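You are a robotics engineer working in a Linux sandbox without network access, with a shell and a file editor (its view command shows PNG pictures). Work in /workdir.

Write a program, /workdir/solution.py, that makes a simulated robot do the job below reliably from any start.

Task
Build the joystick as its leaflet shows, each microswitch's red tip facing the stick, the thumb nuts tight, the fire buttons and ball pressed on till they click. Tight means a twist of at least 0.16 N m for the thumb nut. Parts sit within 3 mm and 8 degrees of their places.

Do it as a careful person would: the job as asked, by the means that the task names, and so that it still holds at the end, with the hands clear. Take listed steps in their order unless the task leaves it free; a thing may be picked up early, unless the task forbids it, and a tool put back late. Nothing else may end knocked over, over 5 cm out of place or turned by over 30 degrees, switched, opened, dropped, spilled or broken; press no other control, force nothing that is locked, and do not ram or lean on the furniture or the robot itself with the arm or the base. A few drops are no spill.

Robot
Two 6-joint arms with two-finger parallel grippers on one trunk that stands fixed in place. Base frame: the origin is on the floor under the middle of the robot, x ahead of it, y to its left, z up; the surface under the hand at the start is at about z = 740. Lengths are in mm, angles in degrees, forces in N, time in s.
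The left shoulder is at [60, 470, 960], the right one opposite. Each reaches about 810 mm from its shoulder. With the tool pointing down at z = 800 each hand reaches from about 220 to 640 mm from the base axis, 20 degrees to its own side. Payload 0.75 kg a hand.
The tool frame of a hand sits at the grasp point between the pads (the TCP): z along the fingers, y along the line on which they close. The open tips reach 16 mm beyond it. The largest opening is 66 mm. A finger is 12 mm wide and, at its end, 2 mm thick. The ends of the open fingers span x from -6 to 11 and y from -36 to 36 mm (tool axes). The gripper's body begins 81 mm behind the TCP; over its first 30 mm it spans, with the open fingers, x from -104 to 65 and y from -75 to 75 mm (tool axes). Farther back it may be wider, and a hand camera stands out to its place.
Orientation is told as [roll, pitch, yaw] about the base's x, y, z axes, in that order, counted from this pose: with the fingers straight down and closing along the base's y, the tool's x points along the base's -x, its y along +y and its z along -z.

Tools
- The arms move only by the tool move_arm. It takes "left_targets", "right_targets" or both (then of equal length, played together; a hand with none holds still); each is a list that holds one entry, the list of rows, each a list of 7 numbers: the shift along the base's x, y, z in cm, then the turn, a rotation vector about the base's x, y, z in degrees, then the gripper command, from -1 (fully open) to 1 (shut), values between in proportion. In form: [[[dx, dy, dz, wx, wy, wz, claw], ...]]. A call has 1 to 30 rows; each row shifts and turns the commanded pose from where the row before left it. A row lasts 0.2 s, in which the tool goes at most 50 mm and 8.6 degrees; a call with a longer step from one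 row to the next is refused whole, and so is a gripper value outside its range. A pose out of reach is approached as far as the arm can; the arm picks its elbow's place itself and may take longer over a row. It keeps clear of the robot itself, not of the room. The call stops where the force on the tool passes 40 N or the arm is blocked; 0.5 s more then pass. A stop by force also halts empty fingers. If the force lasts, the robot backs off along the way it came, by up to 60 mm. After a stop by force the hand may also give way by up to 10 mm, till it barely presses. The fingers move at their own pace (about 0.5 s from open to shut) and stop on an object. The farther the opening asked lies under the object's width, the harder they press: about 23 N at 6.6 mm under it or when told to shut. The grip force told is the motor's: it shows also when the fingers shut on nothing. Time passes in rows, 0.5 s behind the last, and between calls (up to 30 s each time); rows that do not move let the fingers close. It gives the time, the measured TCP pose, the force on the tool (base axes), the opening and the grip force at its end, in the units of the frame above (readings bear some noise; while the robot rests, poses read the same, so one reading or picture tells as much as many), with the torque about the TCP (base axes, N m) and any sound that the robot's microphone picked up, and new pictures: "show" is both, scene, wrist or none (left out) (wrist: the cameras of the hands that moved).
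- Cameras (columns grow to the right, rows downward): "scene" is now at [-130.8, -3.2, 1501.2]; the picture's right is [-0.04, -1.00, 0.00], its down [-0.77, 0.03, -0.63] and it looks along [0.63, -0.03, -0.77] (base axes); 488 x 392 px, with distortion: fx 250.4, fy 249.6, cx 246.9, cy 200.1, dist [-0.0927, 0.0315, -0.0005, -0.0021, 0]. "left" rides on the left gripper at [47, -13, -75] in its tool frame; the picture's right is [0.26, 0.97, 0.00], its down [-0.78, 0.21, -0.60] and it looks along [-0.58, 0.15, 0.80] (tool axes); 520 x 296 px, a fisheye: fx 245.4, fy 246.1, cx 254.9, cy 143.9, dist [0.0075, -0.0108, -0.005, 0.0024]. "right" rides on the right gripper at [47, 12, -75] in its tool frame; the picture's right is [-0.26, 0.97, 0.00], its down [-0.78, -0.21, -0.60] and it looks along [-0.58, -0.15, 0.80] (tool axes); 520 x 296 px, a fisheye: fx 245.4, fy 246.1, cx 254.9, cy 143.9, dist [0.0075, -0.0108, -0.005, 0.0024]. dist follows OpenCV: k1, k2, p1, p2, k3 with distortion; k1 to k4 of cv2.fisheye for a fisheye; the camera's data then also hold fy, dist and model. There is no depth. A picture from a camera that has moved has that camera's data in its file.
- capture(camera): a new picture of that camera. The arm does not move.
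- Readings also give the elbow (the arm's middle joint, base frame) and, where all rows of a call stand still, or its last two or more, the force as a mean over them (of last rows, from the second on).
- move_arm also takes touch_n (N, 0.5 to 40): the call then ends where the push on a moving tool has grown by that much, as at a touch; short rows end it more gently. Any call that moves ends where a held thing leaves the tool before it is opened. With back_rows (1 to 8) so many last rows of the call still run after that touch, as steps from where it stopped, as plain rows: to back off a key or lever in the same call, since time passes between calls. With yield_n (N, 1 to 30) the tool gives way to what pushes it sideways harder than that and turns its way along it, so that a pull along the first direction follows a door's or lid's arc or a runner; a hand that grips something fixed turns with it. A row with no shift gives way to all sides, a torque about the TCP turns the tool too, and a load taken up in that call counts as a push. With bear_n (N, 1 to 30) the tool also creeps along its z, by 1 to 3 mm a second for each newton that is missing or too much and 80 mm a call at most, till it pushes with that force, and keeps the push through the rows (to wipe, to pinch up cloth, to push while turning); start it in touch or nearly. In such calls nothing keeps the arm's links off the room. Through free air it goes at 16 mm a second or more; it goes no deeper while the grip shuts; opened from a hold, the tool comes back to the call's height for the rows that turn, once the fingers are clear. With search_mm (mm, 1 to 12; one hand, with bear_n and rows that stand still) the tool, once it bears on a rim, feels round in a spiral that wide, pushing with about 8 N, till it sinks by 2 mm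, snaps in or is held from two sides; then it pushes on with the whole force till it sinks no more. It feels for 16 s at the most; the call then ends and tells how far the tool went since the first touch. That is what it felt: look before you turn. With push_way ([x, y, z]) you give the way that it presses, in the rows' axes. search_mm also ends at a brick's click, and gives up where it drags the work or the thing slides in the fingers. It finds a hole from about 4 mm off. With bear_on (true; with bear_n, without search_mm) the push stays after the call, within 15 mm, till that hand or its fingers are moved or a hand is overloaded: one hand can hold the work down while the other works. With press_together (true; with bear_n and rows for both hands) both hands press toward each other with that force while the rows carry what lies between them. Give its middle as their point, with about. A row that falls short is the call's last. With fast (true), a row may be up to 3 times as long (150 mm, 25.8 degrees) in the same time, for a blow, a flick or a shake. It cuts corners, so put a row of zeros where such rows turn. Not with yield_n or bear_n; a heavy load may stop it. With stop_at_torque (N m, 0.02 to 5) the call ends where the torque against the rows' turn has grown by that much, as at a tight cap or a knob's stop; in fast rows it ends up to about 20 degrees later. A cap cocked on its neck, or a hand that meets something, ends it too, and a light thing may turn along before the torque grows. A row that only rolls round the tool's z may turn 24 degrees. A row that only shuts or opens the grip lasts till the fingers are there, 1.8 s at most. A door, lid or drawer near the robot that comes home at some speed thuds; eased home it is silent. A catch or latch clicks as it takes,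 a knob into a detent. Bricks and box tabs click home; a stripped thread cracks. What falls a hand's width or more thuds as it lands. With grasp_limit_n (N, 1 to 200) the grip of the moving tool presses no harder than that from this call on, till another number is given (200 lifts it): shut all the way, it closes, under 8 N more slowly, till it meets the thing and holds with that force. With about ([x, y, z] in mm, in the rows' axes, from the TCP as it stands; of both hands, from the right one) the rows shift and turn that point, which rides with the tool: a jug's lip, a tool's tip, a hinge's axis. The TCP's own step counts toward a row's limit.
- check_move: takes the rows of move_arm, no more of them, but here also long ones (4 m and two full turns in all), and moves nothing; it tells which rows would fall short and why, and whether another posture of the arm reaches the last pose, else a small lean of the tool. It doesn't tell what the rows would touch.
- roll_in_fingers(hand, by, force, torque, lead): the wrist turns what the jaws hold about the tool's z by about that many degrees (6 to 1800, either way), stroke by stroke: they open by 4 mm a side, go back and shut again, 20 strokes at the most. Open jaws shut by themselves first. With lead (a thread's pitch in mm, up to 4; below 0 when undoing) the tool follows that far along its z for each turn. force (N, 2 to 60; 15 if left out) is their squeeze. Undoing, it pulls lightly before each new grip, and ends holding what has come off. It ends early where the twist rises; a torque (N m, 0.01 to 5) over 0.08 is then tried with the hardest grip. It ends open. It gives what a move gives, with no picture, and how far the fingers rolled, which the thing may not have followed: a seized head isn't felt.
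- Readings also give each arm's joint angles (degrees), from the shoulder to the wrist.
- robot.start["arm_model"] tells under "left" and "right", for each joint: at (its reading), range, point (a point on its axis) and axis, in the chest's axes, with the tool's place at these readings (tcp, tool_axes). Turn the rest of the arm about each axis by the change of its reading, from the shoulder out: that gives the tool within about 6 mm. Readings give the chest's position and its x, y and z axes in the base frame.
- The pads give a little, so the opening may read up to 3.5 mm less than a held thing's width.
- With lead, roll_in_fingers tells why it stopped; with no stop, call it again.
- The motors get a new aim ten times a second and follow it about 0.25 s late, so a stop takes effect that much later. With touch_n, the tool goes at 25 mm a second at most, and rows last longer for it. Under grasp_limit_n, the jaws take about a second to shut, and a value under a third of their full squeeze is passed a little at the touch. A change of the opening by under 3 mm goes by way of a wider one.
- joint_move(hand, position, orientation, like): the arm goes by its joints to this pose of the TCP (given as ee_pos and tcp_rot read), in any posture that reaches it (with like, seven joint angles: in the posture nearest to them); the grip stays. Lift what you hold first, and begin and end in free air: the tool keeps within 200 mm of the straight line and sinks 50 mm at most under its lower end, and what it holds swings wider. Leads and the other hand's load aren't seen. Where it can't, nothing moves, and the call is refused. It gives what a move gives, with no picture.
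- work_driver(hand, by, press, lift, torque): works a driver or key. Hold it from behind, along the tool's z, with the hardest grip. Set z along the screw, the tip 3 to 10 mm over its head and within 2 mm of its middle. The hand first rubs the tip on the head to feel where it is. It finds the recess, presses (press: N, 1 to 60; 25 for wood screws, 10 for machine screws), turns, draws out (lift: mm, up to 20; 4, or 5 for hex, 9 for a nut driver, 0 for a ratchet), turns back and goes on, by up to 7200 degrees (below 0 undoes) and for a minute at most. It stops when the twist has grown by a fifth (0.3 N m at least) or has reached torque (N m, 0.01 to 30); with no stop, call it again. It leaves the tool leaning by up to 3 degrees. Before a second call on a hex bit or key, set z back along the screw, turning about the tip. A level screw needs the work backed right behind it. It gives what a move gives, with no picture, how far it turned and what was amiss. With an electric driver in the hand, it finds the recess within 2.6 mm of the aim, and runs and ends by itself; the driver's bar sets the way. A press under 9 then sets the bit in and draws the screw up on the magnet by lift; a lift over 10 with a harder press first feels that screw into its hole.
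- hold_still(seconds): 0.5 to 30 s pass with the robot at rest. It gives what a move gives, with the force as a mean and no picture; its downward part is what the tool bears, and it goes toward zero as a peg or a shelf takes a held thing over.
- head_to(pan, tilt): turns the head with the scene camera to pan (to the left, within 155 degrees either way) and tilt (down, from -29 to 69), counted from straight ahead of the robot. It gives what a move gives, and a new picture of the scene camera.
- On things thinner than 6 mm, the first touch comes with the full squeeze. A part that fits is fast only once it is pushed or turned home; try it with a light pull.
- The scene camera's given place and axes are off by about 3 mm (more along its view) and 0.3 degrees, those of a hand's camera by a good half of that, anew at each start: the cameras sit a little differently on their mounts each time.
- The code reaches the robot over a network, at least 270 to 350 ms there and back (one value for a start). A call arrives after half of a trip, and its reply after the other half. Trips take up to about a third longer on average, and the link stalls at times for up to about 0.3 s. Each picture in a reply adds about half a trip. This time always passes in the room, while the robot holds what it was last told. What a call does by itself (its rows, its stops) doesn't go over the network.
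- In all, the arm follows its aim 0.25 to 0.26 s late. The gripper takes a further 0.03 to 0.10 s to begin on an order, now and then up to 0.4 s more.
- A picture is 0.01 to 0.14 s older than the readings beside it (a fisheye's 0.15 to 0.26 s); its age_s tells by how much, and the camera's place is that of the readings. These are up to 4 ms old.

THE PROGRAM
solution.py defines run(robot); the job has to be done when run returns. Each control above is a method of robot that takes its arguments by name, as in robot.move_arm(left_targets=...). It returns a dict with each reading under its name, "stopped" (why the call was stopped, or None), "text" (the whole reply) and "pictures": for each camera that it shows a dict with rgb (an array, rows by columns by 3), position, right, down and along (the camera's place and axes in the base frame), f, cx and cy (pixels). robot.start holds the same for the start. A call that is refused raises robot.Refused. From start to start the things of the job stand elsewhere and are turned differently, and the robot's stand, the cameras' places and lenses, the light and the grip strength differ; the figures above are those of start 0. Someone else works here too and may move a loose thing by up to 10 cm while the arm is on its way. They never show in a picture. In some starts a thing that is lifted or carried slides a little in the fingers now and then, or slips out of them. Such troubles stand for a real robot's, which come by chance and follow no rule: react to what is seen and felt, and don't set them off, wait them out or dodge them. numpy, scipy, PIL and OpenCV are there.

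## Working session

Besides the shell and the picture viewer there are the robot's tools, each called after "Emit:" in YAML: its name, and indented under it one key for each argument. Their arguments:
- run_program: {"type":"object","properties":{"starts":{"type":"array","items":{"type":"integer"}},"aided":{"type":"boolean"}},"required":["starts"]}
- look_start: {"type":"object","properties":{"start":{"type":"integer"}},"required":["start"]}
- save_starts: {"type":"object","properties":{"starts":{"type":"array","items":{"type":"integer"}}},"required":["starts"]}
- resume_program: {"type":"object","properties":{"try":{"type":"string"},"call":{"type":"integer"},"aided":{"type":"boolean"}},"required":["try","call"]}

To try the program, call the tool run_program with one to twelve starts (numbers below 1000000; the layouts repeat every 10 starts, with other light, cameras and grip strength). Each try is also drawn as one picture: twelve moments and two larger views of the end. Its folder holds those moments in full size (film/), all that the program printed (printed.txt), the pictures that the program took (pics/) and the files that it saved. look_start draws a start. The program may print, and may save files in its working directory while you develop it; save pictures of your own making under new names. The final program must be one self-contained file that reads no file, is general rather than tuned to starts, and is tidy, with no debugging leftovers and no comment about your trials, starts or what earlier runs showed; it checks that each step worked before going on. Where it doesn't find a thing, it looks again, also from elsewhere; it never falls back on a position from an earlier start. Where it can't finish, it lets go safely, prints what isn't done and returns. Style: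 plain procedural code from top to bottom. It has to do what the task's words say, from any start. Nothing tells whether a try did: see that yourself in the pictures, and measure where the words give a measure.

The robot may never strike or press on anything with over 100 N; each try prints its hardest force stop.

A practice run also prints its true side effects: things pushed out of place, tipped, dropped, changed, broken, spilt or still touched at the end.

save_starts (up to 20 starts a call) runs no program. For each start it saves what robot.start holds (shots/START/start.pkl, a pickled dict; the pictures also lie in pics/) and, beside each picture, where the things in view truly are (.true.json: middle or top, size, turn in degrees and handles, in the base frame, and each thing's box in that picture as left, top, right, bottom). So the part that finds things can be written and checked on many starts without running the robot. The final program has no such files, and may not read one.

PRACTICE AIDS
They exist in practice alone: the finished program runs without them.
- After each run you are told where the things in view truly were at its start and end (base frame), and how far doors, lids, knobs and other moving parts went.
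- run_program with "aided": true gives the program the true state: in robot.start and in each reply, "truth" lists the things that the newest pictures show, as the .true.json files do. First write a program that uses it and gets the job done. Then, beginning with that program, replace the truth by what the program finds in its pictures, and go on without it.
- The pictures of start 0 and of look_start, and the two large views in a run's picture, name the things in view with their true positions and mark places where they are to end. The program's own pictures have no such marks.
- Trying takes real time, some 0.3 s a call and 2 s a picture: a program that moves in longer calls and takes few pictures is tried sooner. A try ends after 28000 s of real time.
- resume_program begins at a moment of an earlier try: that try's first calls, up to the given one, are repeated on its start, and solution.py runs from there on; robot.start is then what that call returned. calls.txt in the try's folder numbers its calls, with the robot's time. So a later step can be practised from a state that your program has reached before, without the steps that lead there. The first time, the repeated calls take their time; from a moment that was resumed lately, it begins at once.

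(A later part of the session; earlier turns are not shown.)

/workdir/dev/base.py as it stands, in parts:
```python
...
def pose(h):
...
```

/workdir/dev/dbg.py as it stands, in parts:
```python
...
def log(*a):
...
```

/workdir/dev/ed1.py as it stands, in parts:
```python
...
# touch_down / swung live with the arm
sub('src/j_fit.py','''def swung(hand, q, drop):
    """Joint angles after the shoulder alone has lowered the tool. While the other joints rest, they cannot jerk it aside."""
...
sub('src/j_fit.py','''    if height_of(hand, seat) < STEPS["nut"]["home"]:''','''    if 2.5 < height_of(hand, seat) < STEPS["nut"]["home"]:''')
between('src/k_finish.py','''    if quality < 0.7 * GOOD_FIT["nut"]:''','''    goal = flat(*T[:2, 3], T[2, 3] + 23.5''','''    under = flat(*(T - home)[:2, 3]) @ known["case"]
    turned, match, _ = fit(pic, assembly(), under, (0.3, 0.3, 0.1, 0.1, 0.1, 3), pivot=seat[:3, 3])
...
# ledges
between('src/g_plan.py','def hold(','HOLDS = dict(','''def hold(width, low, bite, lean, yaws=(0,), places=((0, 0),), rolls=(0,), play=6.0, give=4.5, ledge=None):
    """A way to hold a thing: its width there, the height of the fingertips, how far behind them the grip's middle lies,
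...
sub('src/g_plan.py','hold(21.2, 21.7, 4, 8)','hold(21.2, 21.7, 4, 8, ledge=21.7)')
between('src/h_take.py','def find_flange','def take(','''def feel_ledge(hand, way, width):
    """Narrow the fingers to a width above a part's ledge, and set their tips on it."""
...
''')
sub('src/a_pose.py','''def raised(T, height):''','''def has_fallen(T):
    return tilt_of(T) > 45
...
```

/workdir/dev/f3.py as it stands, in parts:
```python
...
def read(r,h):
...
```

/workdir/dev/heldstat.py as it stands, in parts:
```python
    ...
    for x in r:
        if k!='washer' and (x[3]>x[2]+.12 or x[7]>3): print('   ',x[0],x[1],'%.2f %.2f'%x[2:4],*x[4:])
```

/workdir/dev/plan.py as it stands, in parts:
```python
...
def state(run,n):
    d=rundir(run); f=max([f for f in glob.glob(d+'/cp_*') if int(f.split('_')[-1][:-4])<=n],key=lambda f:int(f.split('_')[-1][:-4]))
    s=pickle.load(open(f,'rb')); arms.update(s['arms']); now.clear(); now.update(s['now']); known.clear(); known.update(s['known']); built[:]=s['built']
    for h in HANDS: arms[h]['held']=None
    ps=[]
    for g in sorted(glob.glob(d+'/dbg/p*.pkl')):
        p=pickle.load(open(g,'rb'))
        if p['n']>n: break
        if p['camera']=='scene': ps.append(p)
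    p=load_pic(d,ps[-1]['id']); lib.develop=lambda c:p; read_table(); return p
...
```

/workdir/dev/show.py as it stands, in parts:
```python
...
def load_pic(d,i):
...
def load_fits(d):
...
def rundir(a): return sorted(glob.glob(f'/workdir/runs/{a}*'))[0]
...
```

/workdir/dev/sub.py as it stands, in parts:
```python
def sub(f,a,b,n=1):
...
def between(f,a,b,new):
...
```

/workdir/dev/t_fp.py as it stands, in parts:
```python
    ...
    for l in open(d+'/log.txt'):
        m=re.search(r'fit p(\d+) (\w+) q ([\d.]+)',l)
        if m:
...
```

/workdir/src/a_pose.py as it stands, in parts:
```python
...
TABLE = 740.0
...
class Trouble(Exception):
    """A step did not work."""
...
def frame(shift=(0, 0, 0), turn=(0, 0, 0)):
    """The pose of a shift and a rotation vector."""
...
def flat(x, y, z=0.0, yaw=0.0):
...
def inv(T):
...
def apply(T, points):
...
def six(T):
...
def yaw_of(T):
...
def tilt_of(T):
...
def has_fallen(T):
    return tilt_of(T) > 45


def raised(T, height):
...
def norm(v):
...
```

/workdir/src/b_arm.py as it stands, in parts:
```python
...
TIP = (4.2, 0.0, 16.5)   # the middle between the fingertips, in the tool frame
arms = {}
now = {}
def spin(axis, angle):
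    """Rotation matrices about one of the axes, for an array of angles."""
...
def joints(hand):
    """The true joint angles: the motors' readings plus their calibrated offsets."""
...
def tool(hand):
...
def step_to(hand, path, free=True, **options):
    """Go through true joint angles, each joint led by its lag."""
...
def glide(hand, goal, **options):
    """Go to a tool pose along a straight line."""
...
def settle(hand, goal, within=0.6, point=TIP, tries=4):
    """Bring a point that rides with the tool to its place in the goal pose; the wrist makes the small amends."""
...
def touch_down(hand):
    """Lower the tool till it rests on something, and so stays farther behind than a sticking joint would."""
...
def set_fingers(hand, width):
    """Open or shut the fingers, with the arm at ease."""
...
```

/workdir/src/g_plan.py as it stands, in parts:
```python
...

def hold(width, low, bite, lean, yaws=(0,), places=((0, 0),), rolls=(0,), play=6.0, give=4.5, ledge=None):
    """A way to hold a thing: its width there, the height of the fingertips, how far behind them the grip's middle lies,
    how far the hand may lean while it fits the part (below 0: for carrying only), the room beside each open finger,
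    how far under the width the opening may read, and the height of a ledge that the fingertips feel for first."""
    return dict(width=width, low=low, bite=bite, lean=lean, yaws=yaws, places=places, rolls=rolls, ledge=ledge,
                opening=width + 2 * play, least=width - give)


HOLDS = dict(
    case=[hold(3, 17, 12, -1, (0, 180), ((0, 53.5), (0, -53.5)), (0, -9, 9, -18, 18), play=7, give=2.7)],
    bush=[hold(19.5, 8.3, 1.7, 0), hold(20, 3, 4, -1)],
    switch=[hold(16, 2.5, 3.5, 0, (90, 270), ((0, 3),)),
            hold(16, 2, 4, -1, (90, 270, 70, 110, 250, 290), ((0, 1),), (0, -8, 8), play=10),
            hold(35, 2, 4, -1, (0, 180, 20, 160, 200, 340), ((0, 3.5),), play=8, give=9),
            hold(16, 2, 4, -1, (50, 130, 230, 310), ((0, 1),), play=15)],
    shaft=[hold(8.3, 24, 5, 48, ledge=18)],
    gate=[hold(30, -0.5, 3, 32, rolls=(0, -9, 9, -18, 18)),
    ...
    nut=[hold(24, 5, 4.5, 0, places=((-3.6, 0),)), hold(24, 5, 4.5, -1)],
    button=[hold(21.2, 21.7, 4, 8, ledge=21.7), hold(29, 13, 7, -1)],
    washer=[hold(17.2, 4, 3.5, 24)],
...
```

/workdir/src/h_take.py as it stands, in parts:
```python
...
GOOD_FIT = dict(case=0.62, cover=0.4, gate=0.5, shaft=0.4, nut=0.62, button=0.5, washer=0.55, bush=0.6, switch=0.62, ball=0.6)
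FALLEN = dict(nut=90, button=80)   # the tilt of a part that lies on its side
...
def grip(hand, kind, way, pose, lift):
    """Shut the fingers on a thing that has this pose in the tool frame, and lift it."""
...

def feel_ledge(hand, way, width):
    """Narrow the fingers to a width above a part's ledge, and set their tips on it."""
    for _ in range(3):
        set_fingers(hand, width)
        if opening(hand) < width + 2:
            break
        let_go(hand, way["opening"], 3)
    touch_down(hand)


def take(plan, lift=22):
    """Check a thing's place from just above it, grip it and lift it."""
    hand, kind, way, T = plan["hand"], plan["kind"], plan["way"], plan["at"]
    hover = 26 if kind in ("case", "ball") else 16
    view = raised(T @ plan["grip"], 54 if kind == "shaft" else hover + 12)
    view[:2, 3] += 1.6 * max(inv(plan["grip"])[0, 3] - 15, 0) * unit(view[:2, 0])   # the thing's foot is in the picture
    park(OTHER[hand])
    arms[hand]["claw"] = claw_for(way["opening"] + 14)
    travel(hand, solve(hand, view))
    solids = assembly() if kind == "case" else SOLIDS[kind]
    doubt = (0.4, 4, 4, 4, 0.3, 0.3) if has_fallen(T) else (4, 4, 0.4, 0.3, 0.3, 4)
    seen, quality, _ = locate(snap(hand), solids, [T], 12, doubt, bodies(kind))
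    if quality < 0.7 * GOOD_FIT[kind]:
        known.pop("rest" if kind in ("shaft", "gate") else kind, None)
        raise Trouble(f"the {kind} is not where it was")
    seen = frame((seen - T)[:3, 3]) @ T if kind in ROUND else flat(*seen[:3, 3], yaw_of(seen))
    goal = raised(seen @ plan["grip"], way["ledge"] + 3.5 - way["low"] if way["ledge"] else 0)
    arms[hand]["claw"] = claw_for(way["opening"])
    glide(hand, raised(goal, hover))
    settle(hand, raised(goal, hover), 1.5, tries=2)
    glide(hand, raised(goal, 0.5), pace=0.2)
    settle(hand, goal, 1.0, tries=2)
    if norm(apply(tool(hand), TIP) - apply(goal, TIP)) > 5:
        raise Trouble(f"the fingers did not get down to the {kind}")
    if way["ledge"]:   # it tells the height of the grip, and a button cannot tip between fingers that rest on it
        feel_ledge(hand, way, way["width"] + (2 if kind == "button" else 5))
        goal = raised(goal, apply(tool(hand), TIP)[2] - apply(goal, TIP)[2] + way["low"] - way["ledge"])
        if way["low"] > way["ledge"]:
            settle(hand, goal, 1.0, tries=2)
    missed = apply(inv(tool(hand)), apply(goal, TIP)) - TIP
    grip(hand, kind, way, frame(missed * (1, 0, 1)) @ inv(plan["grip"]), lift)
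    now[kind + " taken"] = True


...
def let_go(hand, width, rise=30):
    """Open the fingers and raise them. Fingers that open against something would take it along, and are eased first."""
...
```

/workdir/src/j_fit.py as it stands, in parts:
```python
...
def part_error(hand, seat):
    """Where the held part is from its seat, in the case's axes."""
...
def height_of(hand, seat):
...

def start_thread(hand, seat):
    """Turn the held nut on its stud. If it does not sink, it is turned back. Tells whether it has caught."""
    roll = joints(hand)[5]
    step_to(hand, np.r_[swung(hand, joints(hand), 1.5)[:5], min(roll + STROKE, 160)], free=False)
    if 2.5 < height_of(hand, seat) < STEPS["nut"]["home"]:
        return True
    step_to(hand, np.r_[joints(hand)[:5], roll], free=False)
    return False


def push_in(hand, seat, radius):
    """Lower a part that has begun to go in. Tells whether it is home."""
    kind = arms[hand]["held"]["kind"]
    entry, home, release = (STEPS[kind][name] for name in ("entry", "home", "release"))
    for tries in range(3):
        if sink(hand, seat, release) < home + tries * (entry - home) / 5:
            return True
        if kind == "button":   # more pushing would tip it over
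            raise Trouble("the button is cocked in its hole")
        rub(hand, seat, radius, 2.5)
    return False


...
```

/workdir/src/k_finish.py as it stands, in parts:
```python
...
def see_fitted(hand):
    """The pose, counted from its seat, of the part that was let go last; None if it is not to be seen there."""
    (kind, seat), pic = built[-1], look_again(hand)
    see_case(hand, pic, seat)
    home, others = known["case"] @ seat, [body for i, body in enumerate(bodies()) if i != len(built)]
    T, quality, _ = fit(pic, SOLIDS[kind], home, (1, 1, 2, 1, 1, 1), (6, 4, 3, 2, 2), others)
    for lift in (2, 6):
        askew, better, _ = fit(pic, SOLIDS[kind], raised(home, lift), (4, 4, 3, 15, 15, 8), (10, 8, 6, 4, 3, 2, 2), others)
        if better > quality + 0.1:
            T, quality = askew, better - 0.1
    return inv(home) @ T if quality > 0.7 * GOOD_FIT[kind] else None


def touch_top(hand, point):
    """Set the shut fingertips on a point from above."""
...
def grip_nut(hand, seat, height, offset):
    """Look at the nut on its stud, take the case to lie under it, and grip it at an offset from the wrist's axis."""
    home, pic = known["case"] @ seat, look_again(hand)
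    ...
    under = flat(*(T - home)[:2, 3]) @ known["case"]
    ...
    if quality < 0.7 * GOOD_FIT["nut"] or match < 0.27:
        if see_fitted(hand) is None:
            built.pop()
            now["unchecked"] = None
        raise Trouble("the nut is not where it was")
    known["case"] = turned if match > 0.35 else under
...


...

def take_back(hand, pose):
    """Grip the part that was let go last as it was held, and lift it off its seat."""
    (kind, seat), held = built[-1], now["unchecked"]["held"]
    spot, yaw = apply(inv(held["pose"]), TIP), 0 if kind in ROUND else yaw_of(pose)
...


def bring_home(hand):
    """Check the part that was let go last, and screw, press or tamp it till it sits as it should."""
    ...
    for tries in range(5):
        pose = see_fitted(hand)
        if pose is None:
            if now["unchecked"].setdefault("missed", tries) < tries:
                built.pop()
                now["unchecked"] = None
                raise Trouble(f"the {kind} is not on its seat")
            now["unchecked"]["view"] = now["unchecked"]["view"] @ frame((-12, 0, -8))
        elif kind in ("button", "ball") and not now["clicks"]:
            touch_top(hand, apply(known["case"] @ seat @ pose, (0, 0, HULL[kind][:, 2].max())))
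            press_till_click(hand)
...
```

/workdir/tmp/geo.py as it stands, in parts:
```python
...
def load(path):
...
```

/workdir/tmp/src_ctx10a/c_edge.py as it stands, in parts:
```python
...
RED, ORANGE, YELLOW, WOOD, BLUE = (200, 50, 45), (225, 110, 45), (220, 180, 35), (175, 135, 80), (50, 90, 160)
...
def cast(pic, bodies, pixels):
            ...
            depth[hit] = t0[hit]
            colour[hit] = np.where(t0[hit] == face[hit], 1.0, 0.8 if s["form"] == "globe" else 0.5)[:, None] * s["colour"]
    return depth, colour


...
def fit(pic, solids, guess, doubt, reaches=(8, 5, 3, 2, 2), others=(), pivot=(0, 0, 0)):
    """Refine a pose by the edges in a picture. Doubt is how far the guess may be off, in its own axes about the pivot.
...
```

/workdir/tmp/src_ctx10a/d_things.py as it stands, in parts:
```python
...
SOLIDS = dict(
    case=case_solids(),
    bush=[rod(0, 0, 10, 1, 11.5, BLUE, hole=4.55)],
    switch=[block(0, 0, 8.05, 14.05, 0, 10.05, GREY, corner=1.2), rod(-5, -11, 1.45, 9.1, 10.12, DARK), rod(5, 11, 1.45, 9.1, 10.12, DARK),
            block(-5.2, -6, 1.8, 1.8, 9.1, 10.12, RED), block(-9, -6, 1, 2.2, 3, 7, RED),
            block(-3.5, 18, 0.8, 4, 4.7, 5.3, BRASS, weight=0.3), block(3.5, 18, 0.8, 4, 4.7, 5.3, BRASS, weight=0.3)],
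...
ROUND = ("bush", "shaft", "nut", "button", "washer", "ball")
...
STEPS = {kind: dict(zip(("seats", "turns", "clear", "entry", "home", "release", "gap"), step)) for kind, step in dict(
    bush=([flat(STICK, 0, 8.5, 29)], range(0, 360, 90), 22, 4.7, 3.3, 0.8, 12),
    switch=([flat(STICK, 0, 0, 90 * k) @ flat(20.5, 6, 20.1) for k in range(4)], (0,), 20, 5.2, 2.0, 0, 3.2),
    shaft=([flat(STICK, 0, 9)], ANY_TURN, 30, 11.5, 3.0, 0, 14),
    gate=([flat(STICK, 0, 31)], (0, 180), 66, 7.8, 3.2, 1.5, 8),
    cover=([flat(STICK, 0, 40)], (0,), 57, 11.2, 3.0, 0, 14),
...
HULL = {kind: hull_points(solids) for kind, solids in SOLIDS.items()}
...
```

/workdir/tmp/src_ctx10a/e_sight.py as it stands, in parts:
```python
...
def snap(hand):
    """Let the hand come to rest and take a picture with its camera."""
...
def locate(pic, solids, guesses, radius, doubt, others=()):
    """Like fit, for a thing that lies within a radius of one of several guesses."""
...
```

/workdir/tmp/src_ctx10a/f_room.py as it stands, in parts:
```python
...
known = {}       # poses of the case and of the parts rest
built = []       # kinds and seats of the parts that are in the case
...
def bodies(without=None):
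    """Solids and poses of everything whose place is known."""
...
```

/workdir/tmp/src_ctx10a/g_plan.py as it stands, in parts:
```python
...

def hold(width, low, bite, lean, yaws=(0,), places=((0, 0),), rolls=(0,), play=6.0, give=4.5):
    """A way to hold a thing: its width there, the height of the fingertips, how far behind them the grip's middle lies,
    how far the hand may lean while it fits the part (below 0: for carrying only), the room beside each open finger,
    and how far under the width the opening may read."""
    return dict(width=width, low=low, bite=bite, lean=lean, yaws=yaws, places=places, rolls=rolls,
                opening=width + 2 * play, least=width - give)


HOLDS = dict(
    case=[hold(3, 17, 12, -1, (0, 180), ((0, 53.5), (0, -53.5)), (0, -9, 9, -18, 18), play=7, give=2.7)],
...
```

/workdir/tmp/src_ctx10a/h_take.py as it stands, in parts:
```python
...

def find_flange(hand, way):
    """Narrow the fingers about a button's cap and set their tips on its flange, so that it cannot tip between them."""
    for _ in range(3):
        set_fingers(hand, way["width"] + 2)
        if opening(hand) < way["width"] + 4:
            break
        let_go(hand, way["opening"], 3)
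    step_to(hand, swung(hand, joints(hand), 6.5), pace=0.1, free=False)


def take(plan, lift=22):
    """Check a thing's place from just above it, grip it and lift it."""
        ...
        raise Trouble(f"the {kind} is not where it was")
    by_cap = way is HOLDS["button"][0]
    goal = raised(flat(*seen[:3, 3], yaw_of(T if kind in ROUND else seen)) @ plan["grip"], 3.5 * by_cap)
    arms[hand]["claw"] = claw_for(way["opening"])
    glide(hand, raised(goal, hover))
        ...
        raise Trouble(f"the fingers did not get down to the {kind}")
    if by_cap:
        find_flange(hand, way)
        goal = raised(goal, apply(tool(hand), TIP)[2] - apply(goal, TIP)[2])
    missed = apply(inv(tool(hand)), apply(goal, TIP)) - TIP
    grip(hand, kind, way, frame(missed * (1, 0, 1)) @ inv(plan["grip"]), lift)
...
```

```bash
cd /workdir/dev && python3 rel.py shaft 047 | cut -c1-150 | head -30; python3 ins.py 046 | grep shaft | cut -c1-200; cd ..; grep -hE -B2 "TOUCH.* 1[234]\.[0-9]+ \[" runs/047_start3[25]/log.txt runs/047_start4[089]/log.txt | sed -E 's/ +/ /g' | cut -c1-140 | head -24
```

```text
047_start32 2 [ 0.  -0.   2.4  0.5  1.   0.8] sd [0.3 0.1 0. ]
047_start35 2 [0.1 0.4 2.5 0.7 1.  0.9] sd [0.1 0.4 0.3]
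047_start36 2 [-0.6 -1.1  5.4  0.5  0.5  0.3] sd [0.2 0.3 0.5]
047_start37 2 [ 0.9 -0.2  2.8  0.8  1.   0.9] sd [0.  0.1 0.1]
047_start40 2 [0.1 0.3 3.1 0.5 0.  0. ] sd [0.2 0.2 0.1]
047_start41 4 [-0.4 -0.6  2.2  1.1  1.   0.5] sd [0.6 0.6 0.2]
047_start42 2 [ 0.3 -0.2  3.4  0.4  1.   0.9] sd [0.  0.1 0.4]
047_start44 2 [2.5 0.1 1.9 0.4 5.5 0.6] sd [0.2 0.1 0.3]
047_start45 2 [ 3.  -0.4  3.8  0.5  5.   0.7] sd [0.  0.2 0.1]
047_start48 4 [ 0.9 -0.3  7.1  0.7  1.   0.8] sd [0.4 0.1 0.3]
047_start49 2 [0.2 0.4 3.  0.8 0.5 0.7] sd [0.1 0.2 0.5]
shaft 0.7/0.2 0.3/-0.6 0.2/-2.2 0.7/-1.5(2,2) 0.4/0.1 0.9/-0.5(2,5) 0.5/-0.1(1,2) 1.2/-1.5 3.4/-0.2(1,2) 0.7/0.2 0.7/-0.7 0.5/-1.2
[274 693] settle [ 0.6 -1.3 0.9] -> [ 0.6 -1.3 0.9] 0
[275 695] settle [-0.7 0.2 0.4] -> [-0.7 0.2 0.4] 0
[277 698] TOUCH went 0.19 steps 1 at 31.77 13.80 [-15.6 7.6 7.5]
--
[267 676] settle [0.1 1.1 0.5] -> [0.1 1.1 0.5] 0
[268 678] settle [-0.3 0.8 0.9] -> [-0.3 0.8 0.9] 0
[273 687] TOUCH went 1.70 steps 1 at 32.58 12.90 [-20.7 8.9 7.6]
--
[253 631] settle [0.2 1. 0.8] -> [0.2 1. 0.8] 0
[254 633] settle [-0.3 0.3 -0.6] -> [-0.3 0.3 -0.6] 0
[259 642] TOUCH went 1.00 steps 1 at 34.63 13.50 [-15.9 5.2 6.2]
--
[226 553] settle [-0.6 -0. 0.8] -> [-0.6 -0. 0.8] 0
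[227 555] CALL move_arm {} stopped in row 1 (left hand): the held thing left the tool; the commanded pose is now the | 
[235 567] TOUCH went 11.79 steps 5 at 37.09 13.40 [-9. 2.7 3.3]
--
[270 683] settle [ 0.3 -0.1 1.5] -> [ 0.3 -0.1 1.5] 0
[271 686] settle [-0.2 -0.2 0.9] -> [-0.2 -0.2 0.9] 0
[273 688] TOUCH went 1.60 steps 1 at 28.14 13.20 [-10.6 4.6 7.3]
```

```bash
cd /workdir/dev && python3 show.py 047_start44 99 100 101 -both -c 2 -s 1.6 -r 100,20,420,230 && cp ../tmp/a.png ../tmp/b.png && python3 show.py 047_start43 41 42 43 -both -c 2 -s 1.8 -r 110,20,400,220 && python3 -c "
import cv2,numpy as np
a,b=cv2.imread('../tmp/b.png'),cv2.imread('../tmp/a.png');h=max(len(a),len(b))
cv2.imwrite('../tmp/a.png',np.hstack([cv2.copyMakeBorder(i,0,h-len(i),0,0,0) for i in (a,b)]))"
```

```text
(no output)
```

View /workdir/tmp/a.png

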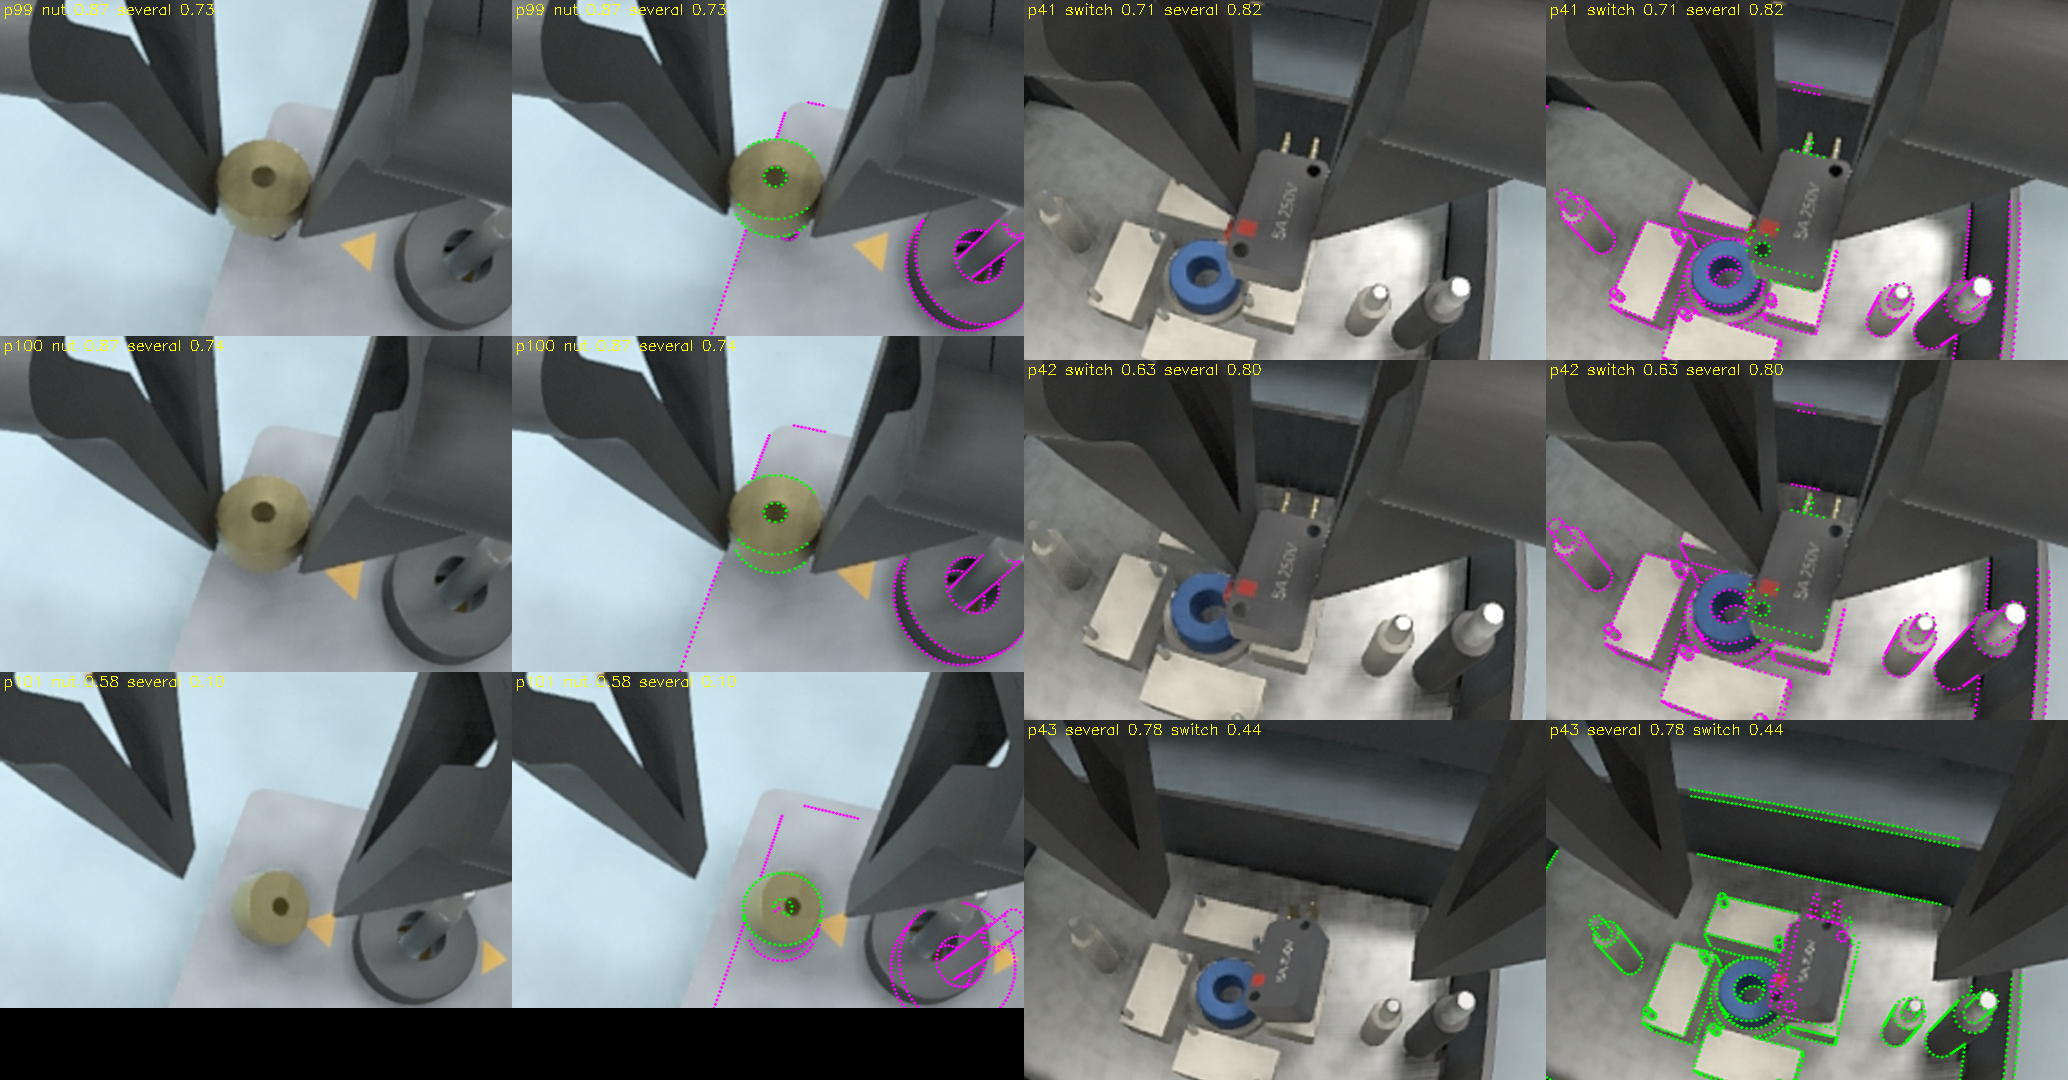

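```bash
cd /workdir/dev && cat > t_fb.py <<'E'
import lib; from show import *
import re
src=open('/workdir/src/c_edge.py').read()
old='np.where(t0[hit] == face[hit], 1.0, 0.8 if s["form"] == "globe" else 0.5)'
items=[]
for d in sorted(glob.glob('/workdir/runs/047_*')):
    pid=None;n=0;m2=0
    for l in open(d+'/log.txt'):
        m=re.search(r'fit p(\d+) ',l)
        if m: pid=int(m.group(1))
        m=re.search(r'examine (\w+) button \[([^\]]*)\] (None|\[[^\]]*\]) (.*)',l)
        if m:
            g=np.array(m.group(2).split(),float); t=eval(m.group(4))
            there=bool(t) and norm(np.array(t[0][0][:2])-g[:2])<38
            if there and t[0][2]>60 and n<3: items.append((d,pid,g,1)); n+=1
            elif not there and m2<3: items.append((d,pid,g,0)); m2+=1
for name,new in (('old',old),('flat','np.where(t0[hit] == face[hit], 1.0, 1.0)'),('flip','np.where(t0[hit] == face[hit], 0.6, 1.0)')):
    exec(src.replace(old,new),lib.__dict__); out=[]; ims=[]
    for d,pid,g,there in items:
        p=load_pic(d,pid); kind='button'
        T = frame(turn=(0, FALLEN[kind], 0)) @ flat(0, 0, -HULL[kind][:, 2].max() / 2)
        guesses = [flat(*g[:2], TABLE - apply(T, HULL[kind])[:, 2].min(), yaw) @ T for yaw in range(0, 360, 20)]
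        T, q, _ = lib.locate(p, SOLIDS[kind], guesses, 38, (0.5, 8, 8, 12, 1, 0.3)); out.append((there,round(float(q),2),d[-2:],round(float(np.degrees(np.arctan2(T[1,2],T[0,2]))))))
    print(name,[o[1:] for o in out if o[0]],'false',sorted(o[1] for o in out if not o[0])[-4:],flush=True)
E
cat > t_tip.py <<'E'
from show import *
import multiprocessing as mp
def one(d):
    out=[]
    for f in sorted(glob.glob(d+'/dbg/p*.pkl')):
        p=pickle.load(open(f,'rb')); h=p['held']
        if not h or h['kind'] not in('nut','switch'): continue
        p['smooth']=cv2.GaussianBlur(p['rgb'].astype(np.float32),(0,0),.6); tl=p['pose']@inv(p['mount'])
        spot=frame(np.subtract(TIP,(0,0,4))); pivot=(inv(h['pose'])@spot)[:3,3]
        R=[fit(p,SOLIDS[h['kind']],tl@spot@frame(turn=(0,a,0))@inv(spot)@h['pose'],(2,2,1,2,2,2),(8,5,3,2,2),p['bodies'],pivot) for a in (0,-16,16,-30,30)]
        out.append((h['kind'],R[0][1],max(r[1] for r in R[1:]),d[-7:]+f[-8:-4],[round(tilt_of(r[0])) for r in R]))
    return out
cv2.setNumThreads(1)
with mp.Pool(2) as P: O=sum(P.map(one,sorted(glob.glob('/workdir/runs/04[67]_*'))),[])
for k in('nut','switch'):
    o=sorted((x for x in O if x[0]==k),key=lambda x:x[1]-x[2]); print(k,len(o),'level',np.percentile([x[1] for x in o],[0,5,50]).round(2),'gain',np.percentile([x[2]-x[1] for x in o],[5,50,95,100]).round(2))
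    for x in o[:5]: print('  ',x[3],'%.2f %.2f'%x[1:3],x[4])
E
export OMP_NUM_THREADS=1; timeout 250 python3 t_fb.py | cut -c1-400; timeout 300 python3 t_tip.py; python3 ins.py 046 | grep nut | cut -c1-260
```

```text
old [(0.63, '32', 124), (0.55, '32', 124), (0.72, '32', 125), (0.54, '36', 122), (0.56, '36', 123), (0.54, '36', 123), (0.63, '40', -142), (0.6, '40', -140), (0.64, '40', -143), (0.64, '41', -79), (0.45, '41', -81), (0.58, '41', -79)] false [0.36, 0.37, 0.42, 0.46]
flat [(0.99, '32', 124), (0.97, '32', 124), (0.89, '32', 124), (0.95, '36', 122), (0.9, '36', 122), (0.93, '36', 123), (0.98, '40', -140), (0.99, '40', -141), (0.98, '40', -140), (0.85, '41', -79), (0.9, '41', -78), (0.83, '41', -79)] false [0.39, 0.4, 0.41, 0.41]
flip [(0.86, '32', 124), (0.8, '32', 124), (0.74, '32', 124), (0.94, '36', 123), (0.76, '36', 121), (0.91, '36', 123), (0.86, '40', -140), (0.89, '40', -142), (0.94, '40', -140), (0.81, '41', -79), (0.85, '41', -78), (0.75, '41', -80)] false [0.3, 0.33, 0.33, 0.35]
nut 100 level [0.66 0.8  0.92] gain [-0.18 -0.06  0.01  0.04]
   start36p122 0.95 0.99 [0, 2, 2, 30, 28]
   start49p125 0.95 0.98 [2, 1, 3, 30, 23]
   start31p118 0.98 1.00 [2, 1, 3, 30, 29]
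   start35p116 0.81 0.83 [0, 19, 3, 31, 27]
   start42p114 0.93 0.94 [2, 18, 3, 30, 26]
switch 232 level [0.26 0.57 0.72] gain [-0.38 -0.19  0.01  0.43]
   start37p047 0.26 0.69 [1, 17, 15, 30, 29]
   start38p057 0.52 0.62 [2, 17, 16, 30, 30]
   start42p056 0.63 0.69 [1, 15, 13, 29, 31]
   start31p058 0.56 0.61 [1, 17, 12, 28, 29]
   start37p049 0.63 0.67 [1, 16, 15, 30, 30]
nut 2.2/5.2(1,2) 1.6/5.2(1,2) 1.8/5.0(1,2) 1.7/4.8(1,2) 2.7/4.5 2.1/5.6(1,2) 1.7/5.2(1,2) 1.0/5.5(1,2) 1.1/5.2(1,2) 1.8/2.8 4.2/0.5 2.5/1.7 1.2/5.0(1,2) 1.8/4.8 1.6/4.9 0.9/5.1(1,2) 2.5/5.0 1.2/2.9 0.4/5.1 0.9/5.1(1,2) 0.7/4.7 1.7/4.4(1,2) 1.1/5.1(1,2)
```

```bash
cd /workdir/dev && cp -r ../src ../tmp/src_ctx10b && cat > ed2.py <<'E'
from sub import *
# shading of fallen parts
sub('src/c_edge.py','''            colour[hit] = np.where(t0[hit] == face[hit], 1.0, 0.8 if s["form"] == "globe" else 0.5)[:, None] * s["colour"]''',
'''            shade = 0.8 if s["form"] == "globe" else 1.0 if has_fallen(T) and s["colour"] == ORANGE else 0.5
            colour[hit] = np.where(t0[hit] == face[hit], 1.0, shade)[:, None] * s["colour"]''')
sub('src/a_pose.py','return tilt_of(T) > 45','return tilt_of(T) > 60')
# the shaft is gripped by sight again
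between('src/g_plan.py','def hold(','HOLDS = dict(','''def hold(width, low, bite, lean, yaws=(0,), places=((0, 0),), rolls=(0,), play=6.0, give=4.5):
    """A way to hold a thing: its width there, the height of the fingertips, how far behind them the grip's middle lies,
    how far the hand may lean while it fits the part (below 0: for carrying only), the room beside each open finger,
    and how far under the width the opening may read."""
    return dict(width=width, low=low, bite=bite, lean=lean, yaws=yaws, places=places, rolls=rolls,
                opening=width + 2 * play, least=width - give)


''')
sub('src/g_plan.py',', ledge=18)',')'); sub('src/g_plan.py',', ledge=21.7)',')')
between('src/h_take.py','def feel_ledge','def take(','''def find_flange(hand, way):
    """Narrow the fingers about a button's cap and set their tips on its flange, so that it cannot tip between them."""
    for _ in range(3):
        set_fingers(hand, way["width"] + 2)
        if opening(hand) < way["width"] + 4:
            break
        let_go(hand, way["opening"], 3)
    touch_down(hand)


''')
sub('src/h_take.py','''    goal = raised(seen @ plan["grip"], way["ledge"] + 3.5 - way["low"] if way["ledge"] else 0)
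''','''    by_cap = way is HOLDS["button"][0]
    goal = raised(seen @ plan["grip"], 3.5 * by_cap)
''')
between('src/h_take.py','''    if way["ledge"]:''','''    missed = apply(''','''    if by_cap:
        find_flange(hand, way)
        goal = raised(goal, apply(tool(hand), TIP)[2] - apply(goal, TIP)[2])
''')
# a look before letting go
sub('src/j_fit.py','''def start_thread(hand, seat):''','''def has_tipped(hand):
    """Whether the held part has tipped between the fingers. It then seems lower than it is."""
    held, pic, spot = arms[hand]["held"], snap(hand), frame(np.subtract(TIP, (0, 0, 4)))
    guesses = [tool(hand) @ spot @ frame(turn=(0, angle, 0)) @ inv(spot) @ held["pose"] for angle in (0, -16, 16, -30, 30)]
    fits = [fit(pic, SOLIDS[held["kind"]], T, (2, 2, 1, 2, 2, 2), others=bodies(), pivot=(inv(held["pose"]) @ spot)[:3, 3]) for T in guesses]
    T, quality, _ = max(fits, key=lambda found: found[1])
    if quality < fits[0][1] + 0.15 or tilt_of(T) < 9:
        return False
    held["pose"] = inv(tool(hand)) @ T
    return True


def start_thread(hand, seat):''')
between('src/j_fit.py','''    if 2.5 < height_of(hand, seat)''','def push_in','''    cocked = norm(part_error(hand, seat)[:2]) > 4.3 or has_tipped(hand)
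    if not cocked and 2.5 < height_of(hand, seat) < STEPS["nut"]["home"]:
        return True
    step_to(hand, np.r_[joints(hand)[:5], roll], free=False)
    if cocked:
        raise Trouble("the nut is cocked on its stud")
    return False


''')
sub('src/j_fit.py','''push_in(hand, seat, radius):
            return
''','''push_in(hand, seat, radius):
            if kind == "switch" and has_tipped(hand):
                raise Trouble("the switch has tipped on its pins")
            return
''')
# parts that end beside their seat
sub('src/k_finish.py','''    return inv(home) @ T if quality > 0.7 * GOOD_FIT[kind] else None
''','''    if quality < 0.7 * GOOD_FIT[kind] and kind in ("bush", "switch", "nut", "button"):
        tipped = [raised(home, 3) @ frame(turn=30 * spin(2, way)[:, 0]) for way in range(0, 360, 45)]
        T, quality, _ = locate(pic, SOLIDS[kind], [home, *tipped], 25 if kind == "nut" else 12, (6, 6, 3, 10, 10, 15), others)
        quality -= 0.05
    return inv(home) @ T if quality > 0.7 * GOOD_FIT[kind] else None


def is_astray(pose):
    return norm(pose[:2, 3]) > 6 or tilt_of(pose) > 22


def take_back(hand, pose):
    """Grip the part that was let go last as it was held, and lift it off its seat. A part that is not seen is only struck off."""
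    (kind, seat), held = built.pop(), now["unchecked"]["held"]
    now["unchecked"] = None
    if pose is not None:
        spot, yaw = apply(inv(held["pose"]), TIP), 0 if kind in ROUND else yaw_of(pose)
        goal = known["case"] @ seat @ flat(*apply(pose, spot), yaw) @ frame(-spot) @ inv(held["pose"])
        set_fingers(hand, held["way"]["width"] + STEPS[kind]["gap"] / 2 + 3 + tilt_of(pose) / 5)
        glide(hand, raised(goal, 14))
        settle(hand, raised(goal, 14))
        glide(hand, goal, pace=0.1, free=False)
        grip(hand, kind, held["way"], held["pose"], 15)
    raise Trouble(f"the {kind} does not sit as it should")
''')
between('src/k_finish.py','''def take_back(hand, pose):
    """Grip the part that was let go last as it was held, and lift it off its seat."""''','def bring_home','')
sub('src/k_finish.py','''        if see_fitted(hand) is None:
            built.pop()
            now["unchecked"] = None
''','''        pose = see_fitted(hand)
        if pose is None or is_astray(pose):
            take_back(hand, pose)
''')
between('src/k_finish.py','''        if pose is None:
            if now["unchecked"].setdefault''','''            touch_top(hand, apply(known''','''        if pose is None:
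            if now["unchecked"].setdefault("missed", tries) < tries:
                take_back(hand, pose)
            now["unchecked"]["view"] = now["unchecked"]["view"] @ frame((-12, 0, -8))
        elif is_astray(pose) and (kind in ("bush", "switch") or (kind == "button" and not now["clicks"])):
            take_back(hand, pose)
        elif kind in ("button", "ball") and not now["clicks"]:
''')
sub('src/k_finish.py','''            take_back(hand, pose)
            break
''','''            take_back(hand, pose)
''')
E
python3 ed2.py && cat > t_res.py <<'E'
from show import *
import re
for run,ids,kind in (('047_start43',(43,44),'switch'),('047_start44',(101,102),'nut')):
    d=rundir(run); F=load_fits(d); ims=[]
    for i in ids:
        p=load_pic(d,i); home=p['bodies'][0][1]@(inv(p['bodies'][0][1])@[b for b in p['bodies'] if len(b[0])==len(SOLIDS[kind]) and b[0][0]['colour']==SOLIDS[kind][0]['colour']][-1][1])
        others=[b for b in p['bodies'] if norm((b[1]-home)[:3,3])>1]
        tipped = [raised(home, 3) @ frame(turn=30 * spin(2, way)[:, 0]) for way in range(0, 360, 45)]
        T,q,_=locate(p, SOLIDS[kind], [home, *tipped], 25 if kind == "nut" else 12, (6, 6, 3, 10, 10, 15), others)
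        P=inv(home)@T; print(run,i,'%.2f'%q,six(P),'tilt %.0f'%tilt_of(P),'centre',apply(P,(-1,4,5) if kind=='switch' else (0,0,7.5)))
E
python3 t_res.py; sed -n '/^def bring_home/,$p' ../src/k_finish.py; cd ..; grep -hE "FITTED" runs/04[67]_*/log.txt | python3 -c "
import sys,re,numpy as np
for l in sys.stdin:
    m=re.search(r'FITTED (\w+) \[([^\]]*)\]',l)
    if m:
        v=np.array(m.group(2).split(),float)
        if np.hypot(*v[:2])>4 or np.hypot(*v[3:5])>12: print(re.sub(' +',' ',l.strip())[:150])
" | head -20
```

```text
047_start43 43 0.74 [ -1.55   1.01   4.46  -6.03 -29.28   3.33] tilt 30 centre [-5.    5.33  7.85]
047_start43 44 0.66 [ -0.86   0.45   4.25  -6.6  -28.84   3.24] tilt 30 centre [-4.26  4.82  7.63]
047_start44 101 0.88 [-0.65 -4.19  1.98 35.29 -4.8  -1.25] tilt 36 centre [-1.29 -8.51  8.08]
047_start44 102 0.88 [-0.66 -4.48  1.78 34.8  -4.04 -1.07] tilt 35 centre [-1.2  -8.75  7.92]
def bring_home(hand):
    """Check the part that was let go last, and screw, press or tamp it till it sits as it should."""
    kind, seat = built[-1]
    aside, above = (3.5, 9) if kind == "shaft" else (2.5, 2.5)
    if kind == "nut":
        screw_down(hand, seat)
    for tries in range(5):
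        pose = see_fitted(hand)
        if pose is None:
            if now["unchecked"].setdefault("missed", tries) < tries:
                take_back(hand, pose)
            now["unchecked"]["view"] = now["unchecked"]["view"] @ frame((-12, 0, -8))
        elif is_astray(pose) and (kind in ("bush", "switch") or (kind == "button" and not now["clicks"])):
            take_back(hand, pose)
        elif kind in ("button", "ball") and not now["clicks"]:
            touch_top(hand, apply(known["case"] @ seat @ pose, (0, 0, HULL[kind][:, 2].max())))
            press_till_click(hand)
            glide(hand, raised(tool(hand), 25), pace=0.3)
        elif kind in ("nut", "button", "ball") or (norm(pose[:2, 3]) < aside and pose[2, 3] < above and tilt_of(pose) < 7):
            now["unchecked"] = None
            return
        elif tries < 3 and kind != "shaft":
            tamp(hand, pose)
        else:
            take_back(hand, pose)
    raise Trouble(f"the {kind} does not sit as it should")


[116 322] FITTED bush [-2.8 -1.3 5.3 -9.6 19.4 -0. ] true [0. 0. 8.5] yaw 9 tilt 18 case [275.0, 20.0] 90.00
[106 299] FITTED bush [ -2. -2. 3.6 -19. 18.4 -0.1] true [-0.6 -0.3 9.5] yaw 163 tilt 24 case [285.0, -34.0] -78.00
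[128 349] FITTED bush [-2.6 1.5 3.5 11.9 21. 0. ] true [-1.2 -0.1 8.5] yaw 87 tilt 22 case [271.0, -39.0] -91.00
[158 424] FITTED bush [ -2.9 -1.1 4.8 -10.1 19.8 -0. ] true [0. 0. 8.5] yaw -162 tilt 19 case [279.0, -36.0] -90.00
[105 276] FITTED bush [-2.4 -0.2 3.4 -0.7 22.2 0. ] true [0. 0. 8.5] yaw 43 tilt 19 case [269.0, 19.0] 90.00
[108 290] FITTED bush [-3.4 -0.2 5.6 -0.1 22.6 -0. ] true [ 1. -0.2 8.5] yaw -98 tilt 18 case [282.0, -31.0] -89.00
[90 244] FITTED bush [-1.1 1.3 2.2 15.8 13.1 0. ] true [0. 0. 8.5] yaw -72 tilt 19 case [277.0, -26.0] -90.00
```

```bash
cd /workdir/dev && python3 - <<'E'
from sub import *
sub('src/k_finish.py','''    if quality < 0.7 * GOOD_FIT[kind] and kind in ("bush", "switch", "nut", "button"):''','''    if quality < GOOD_FIT[kind] and kind in ("switch", "nut", "button"):''')
sub('src/k_finish.py','''        T, quality, _ = locate(pic, SOLIDS[kind], [home, *tipped], 25 if kind == "nut" else 12, (6, 6, 3, 10, 10, 15), others)
        quality -= 0.05
''','''        askew, better, _ = locate(pic, SOLIDS[kind], [home, *tipped], 25 if kind == "nut" else 12, (6, 6, 3, 10, 10, 15), others)
        if better > quality + 0.15:
            T, quality = askew, better - 0.1
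''')
sub('src/k_finish.py','''(kind in ("bush", "switch") or (kind == "button" and not now["clicks"]))''','''(kind == "switch" or (kind == "button" and not now["clicks"]))''')
E
cd ..; dev/lg.sh 047_start43 156 160 | cut -c1-150; dev/lg.sh 047_start45 331 339 | cut -c1-170 | tail -6; dev/lg.sh 047_start49 505 548 | grep -vE "fit p|CHECK" | cut -c1-130 | head -44; dev/lg.sh 047_start36 722 730 | cut -c1-150 | tail -7
```

```text
[156 399] fit p48 switch q 0.89 [401.2 229.7 740.5 0 179.7] moved [-0.2 0 0.5 0 0 -0]
[157 401] settle [0 1.2 0] -> [0 1.2 0] 0
[160 405] settle [1.9 -0.6 0.4] -> [5.2 -3.8 4.4] 2
[160 405] TROUBLE the fingers did not get down to the switch @ take < fetch < fetch < build_in < persist
[160 405] SURVEY
[332 807] TAKE right cover cost 1.6 tilt 24 at [596.1 -102.6 740 0 -86.1] q [39 -17 37 -18 51 -136]
[334 813] fit p87 cover q 0.61 [596 -103 741.4 0.2 -86.2] moved [-0.3 -0.1 1.4 0.1 -0.2 -0.1]
[336 816] settle [-1.3 1.8 1] -> [-0.4 -0.3 -0.8] 1
[339 820] settle [-1.4 -0.5 -1.5] -> [4.4 3.7 7.1] 2
[339 820] TROUBLE the fingers did not get down to the cover @ take < fetch < fetch < build_in < persist
[339 820] SURVEY
[505 1254] examine right nut [397 -291.4 740 0 180] [391.6 -287.6 740 0 -179.7] [([391.0, -287.0, 747.0], 106.0, 0)]
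[505 1254] TAKE right nut cost 0.0 tilt 0 at [391.6 -287.6 740 0 -119.7] q [29 -51 103 0 38 149]
[508 1263] settle [0.6 0.2 0.2] -> [0.6 0.2 0.2] 0
[509 1264] settle [-0.2 -0.3 -0.2] -> [-0.2 -0.3 -0.2] 0
[511 1268] taken, width 22.70 force [1.5, 1.0, -8.0]
[518 1287] TOUCH went 4.03 steps 2 at 52.91 22.70 [-0.5 -2.1 10.5]
[520 1292] floor shift -0.15
[520 1292] ENTER nut right [-79 0 44 0 -90] err [0.3 0.7 15.5] in hand [0.5 -0.6 26.6] q [65 -27 41 1 76 -111]
[522 1295] lined [-1.6 0.4 13.9] 0
[523 1297] at [-0.7 -0.4 9.9] F [1 3 4]
[523 1297] rub 1.20
[524 1303] at [0.2 -1.2 8.2] F [3 7 6]
[524 1303] rub 1.20
[525 1310] at [0.2 -1.2 8.1] F [-2 -5 6]
[527 1313] lined [-0.5 -0.4 10.2] 0
[528 1316] at [-0.1 0.3 8.9] F [-10 -21 1]
[528 1316] rub 1.60
[529 1323] at [-1 0.2 8.8] F [1 2 5]
[529 1323] rub 1.60
[530 1329] at [-0.6 0.1 8.8] F [-1 0 3]
[532 1332] lined [-2.4 0.3 14.4] 0
[533 1335] at [-0.2 -0.7 8.2] F [-12 -22 1]
[533 1335] rub 2.20
[534 1342] at [-0.2 -0.6 8.1] F [8 16 8]
[534 1342] rub 2.20
[535 1348] at [-0.2 -0.5 8.1] F [7 14 8]
[537 1351] lined [-2.7 0.4 14.5] 0
[538 1355] at [-1.8 -0.7 9.1] F [3 5 8]
[538 1355] rub 1.40
[539 1361] at [-1.1 -0.9 9.1] F [2 3 5]
[539 1361] rub 1.40
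[540 1368] at [-1.1 -0.8 9.1] F [8 17 8]
[545 1374] lined [-0.9 0 11.8] 3
[546 1376] at [-1 -0.2 9.9] F [-10 -18 2]
[546 1376] rub 2.60
[547 1383] at [-1.3 -0.3 9.3] F [6 11 6]
[547 1383] rub 2.60
[548 1389] at [-1.2 -0.4 9.3] F [10 20 10]
[548 1389] TROUBLE the nut does not go in @ enter < put_in < build_in < persist
[548 1389] SURVEY
[723 1840] NUT -3.03 22.80 true [0.5 0.8 7] yaw -67 tilt 0 case [268.0, -45.0] -86.00
[724 1843] CALL move_arm {'stop_at_torque': 0.19} stopped in row 7 (right hand): the torque grew by the amount asked; the commanded pose is |
[724 1843] roll 36 {'stop_at_torque': 0.19} STOP 17.34 22.20 32.00
[725 1846] roll 14 {} ran 12.12 22.30 31.90
[730 1854] fit p134 several q 0.14 [276.3 -43.7 740.9 0.3 -82.7] moved [-0.2 3.6 0.9 -0.2 -0.3 2]
[730 1854] TROUBLE the case is not where it was @ lose_case < see_case < see_fitted < bring_home < build_in < persist
[730 1854] SURVEY
```

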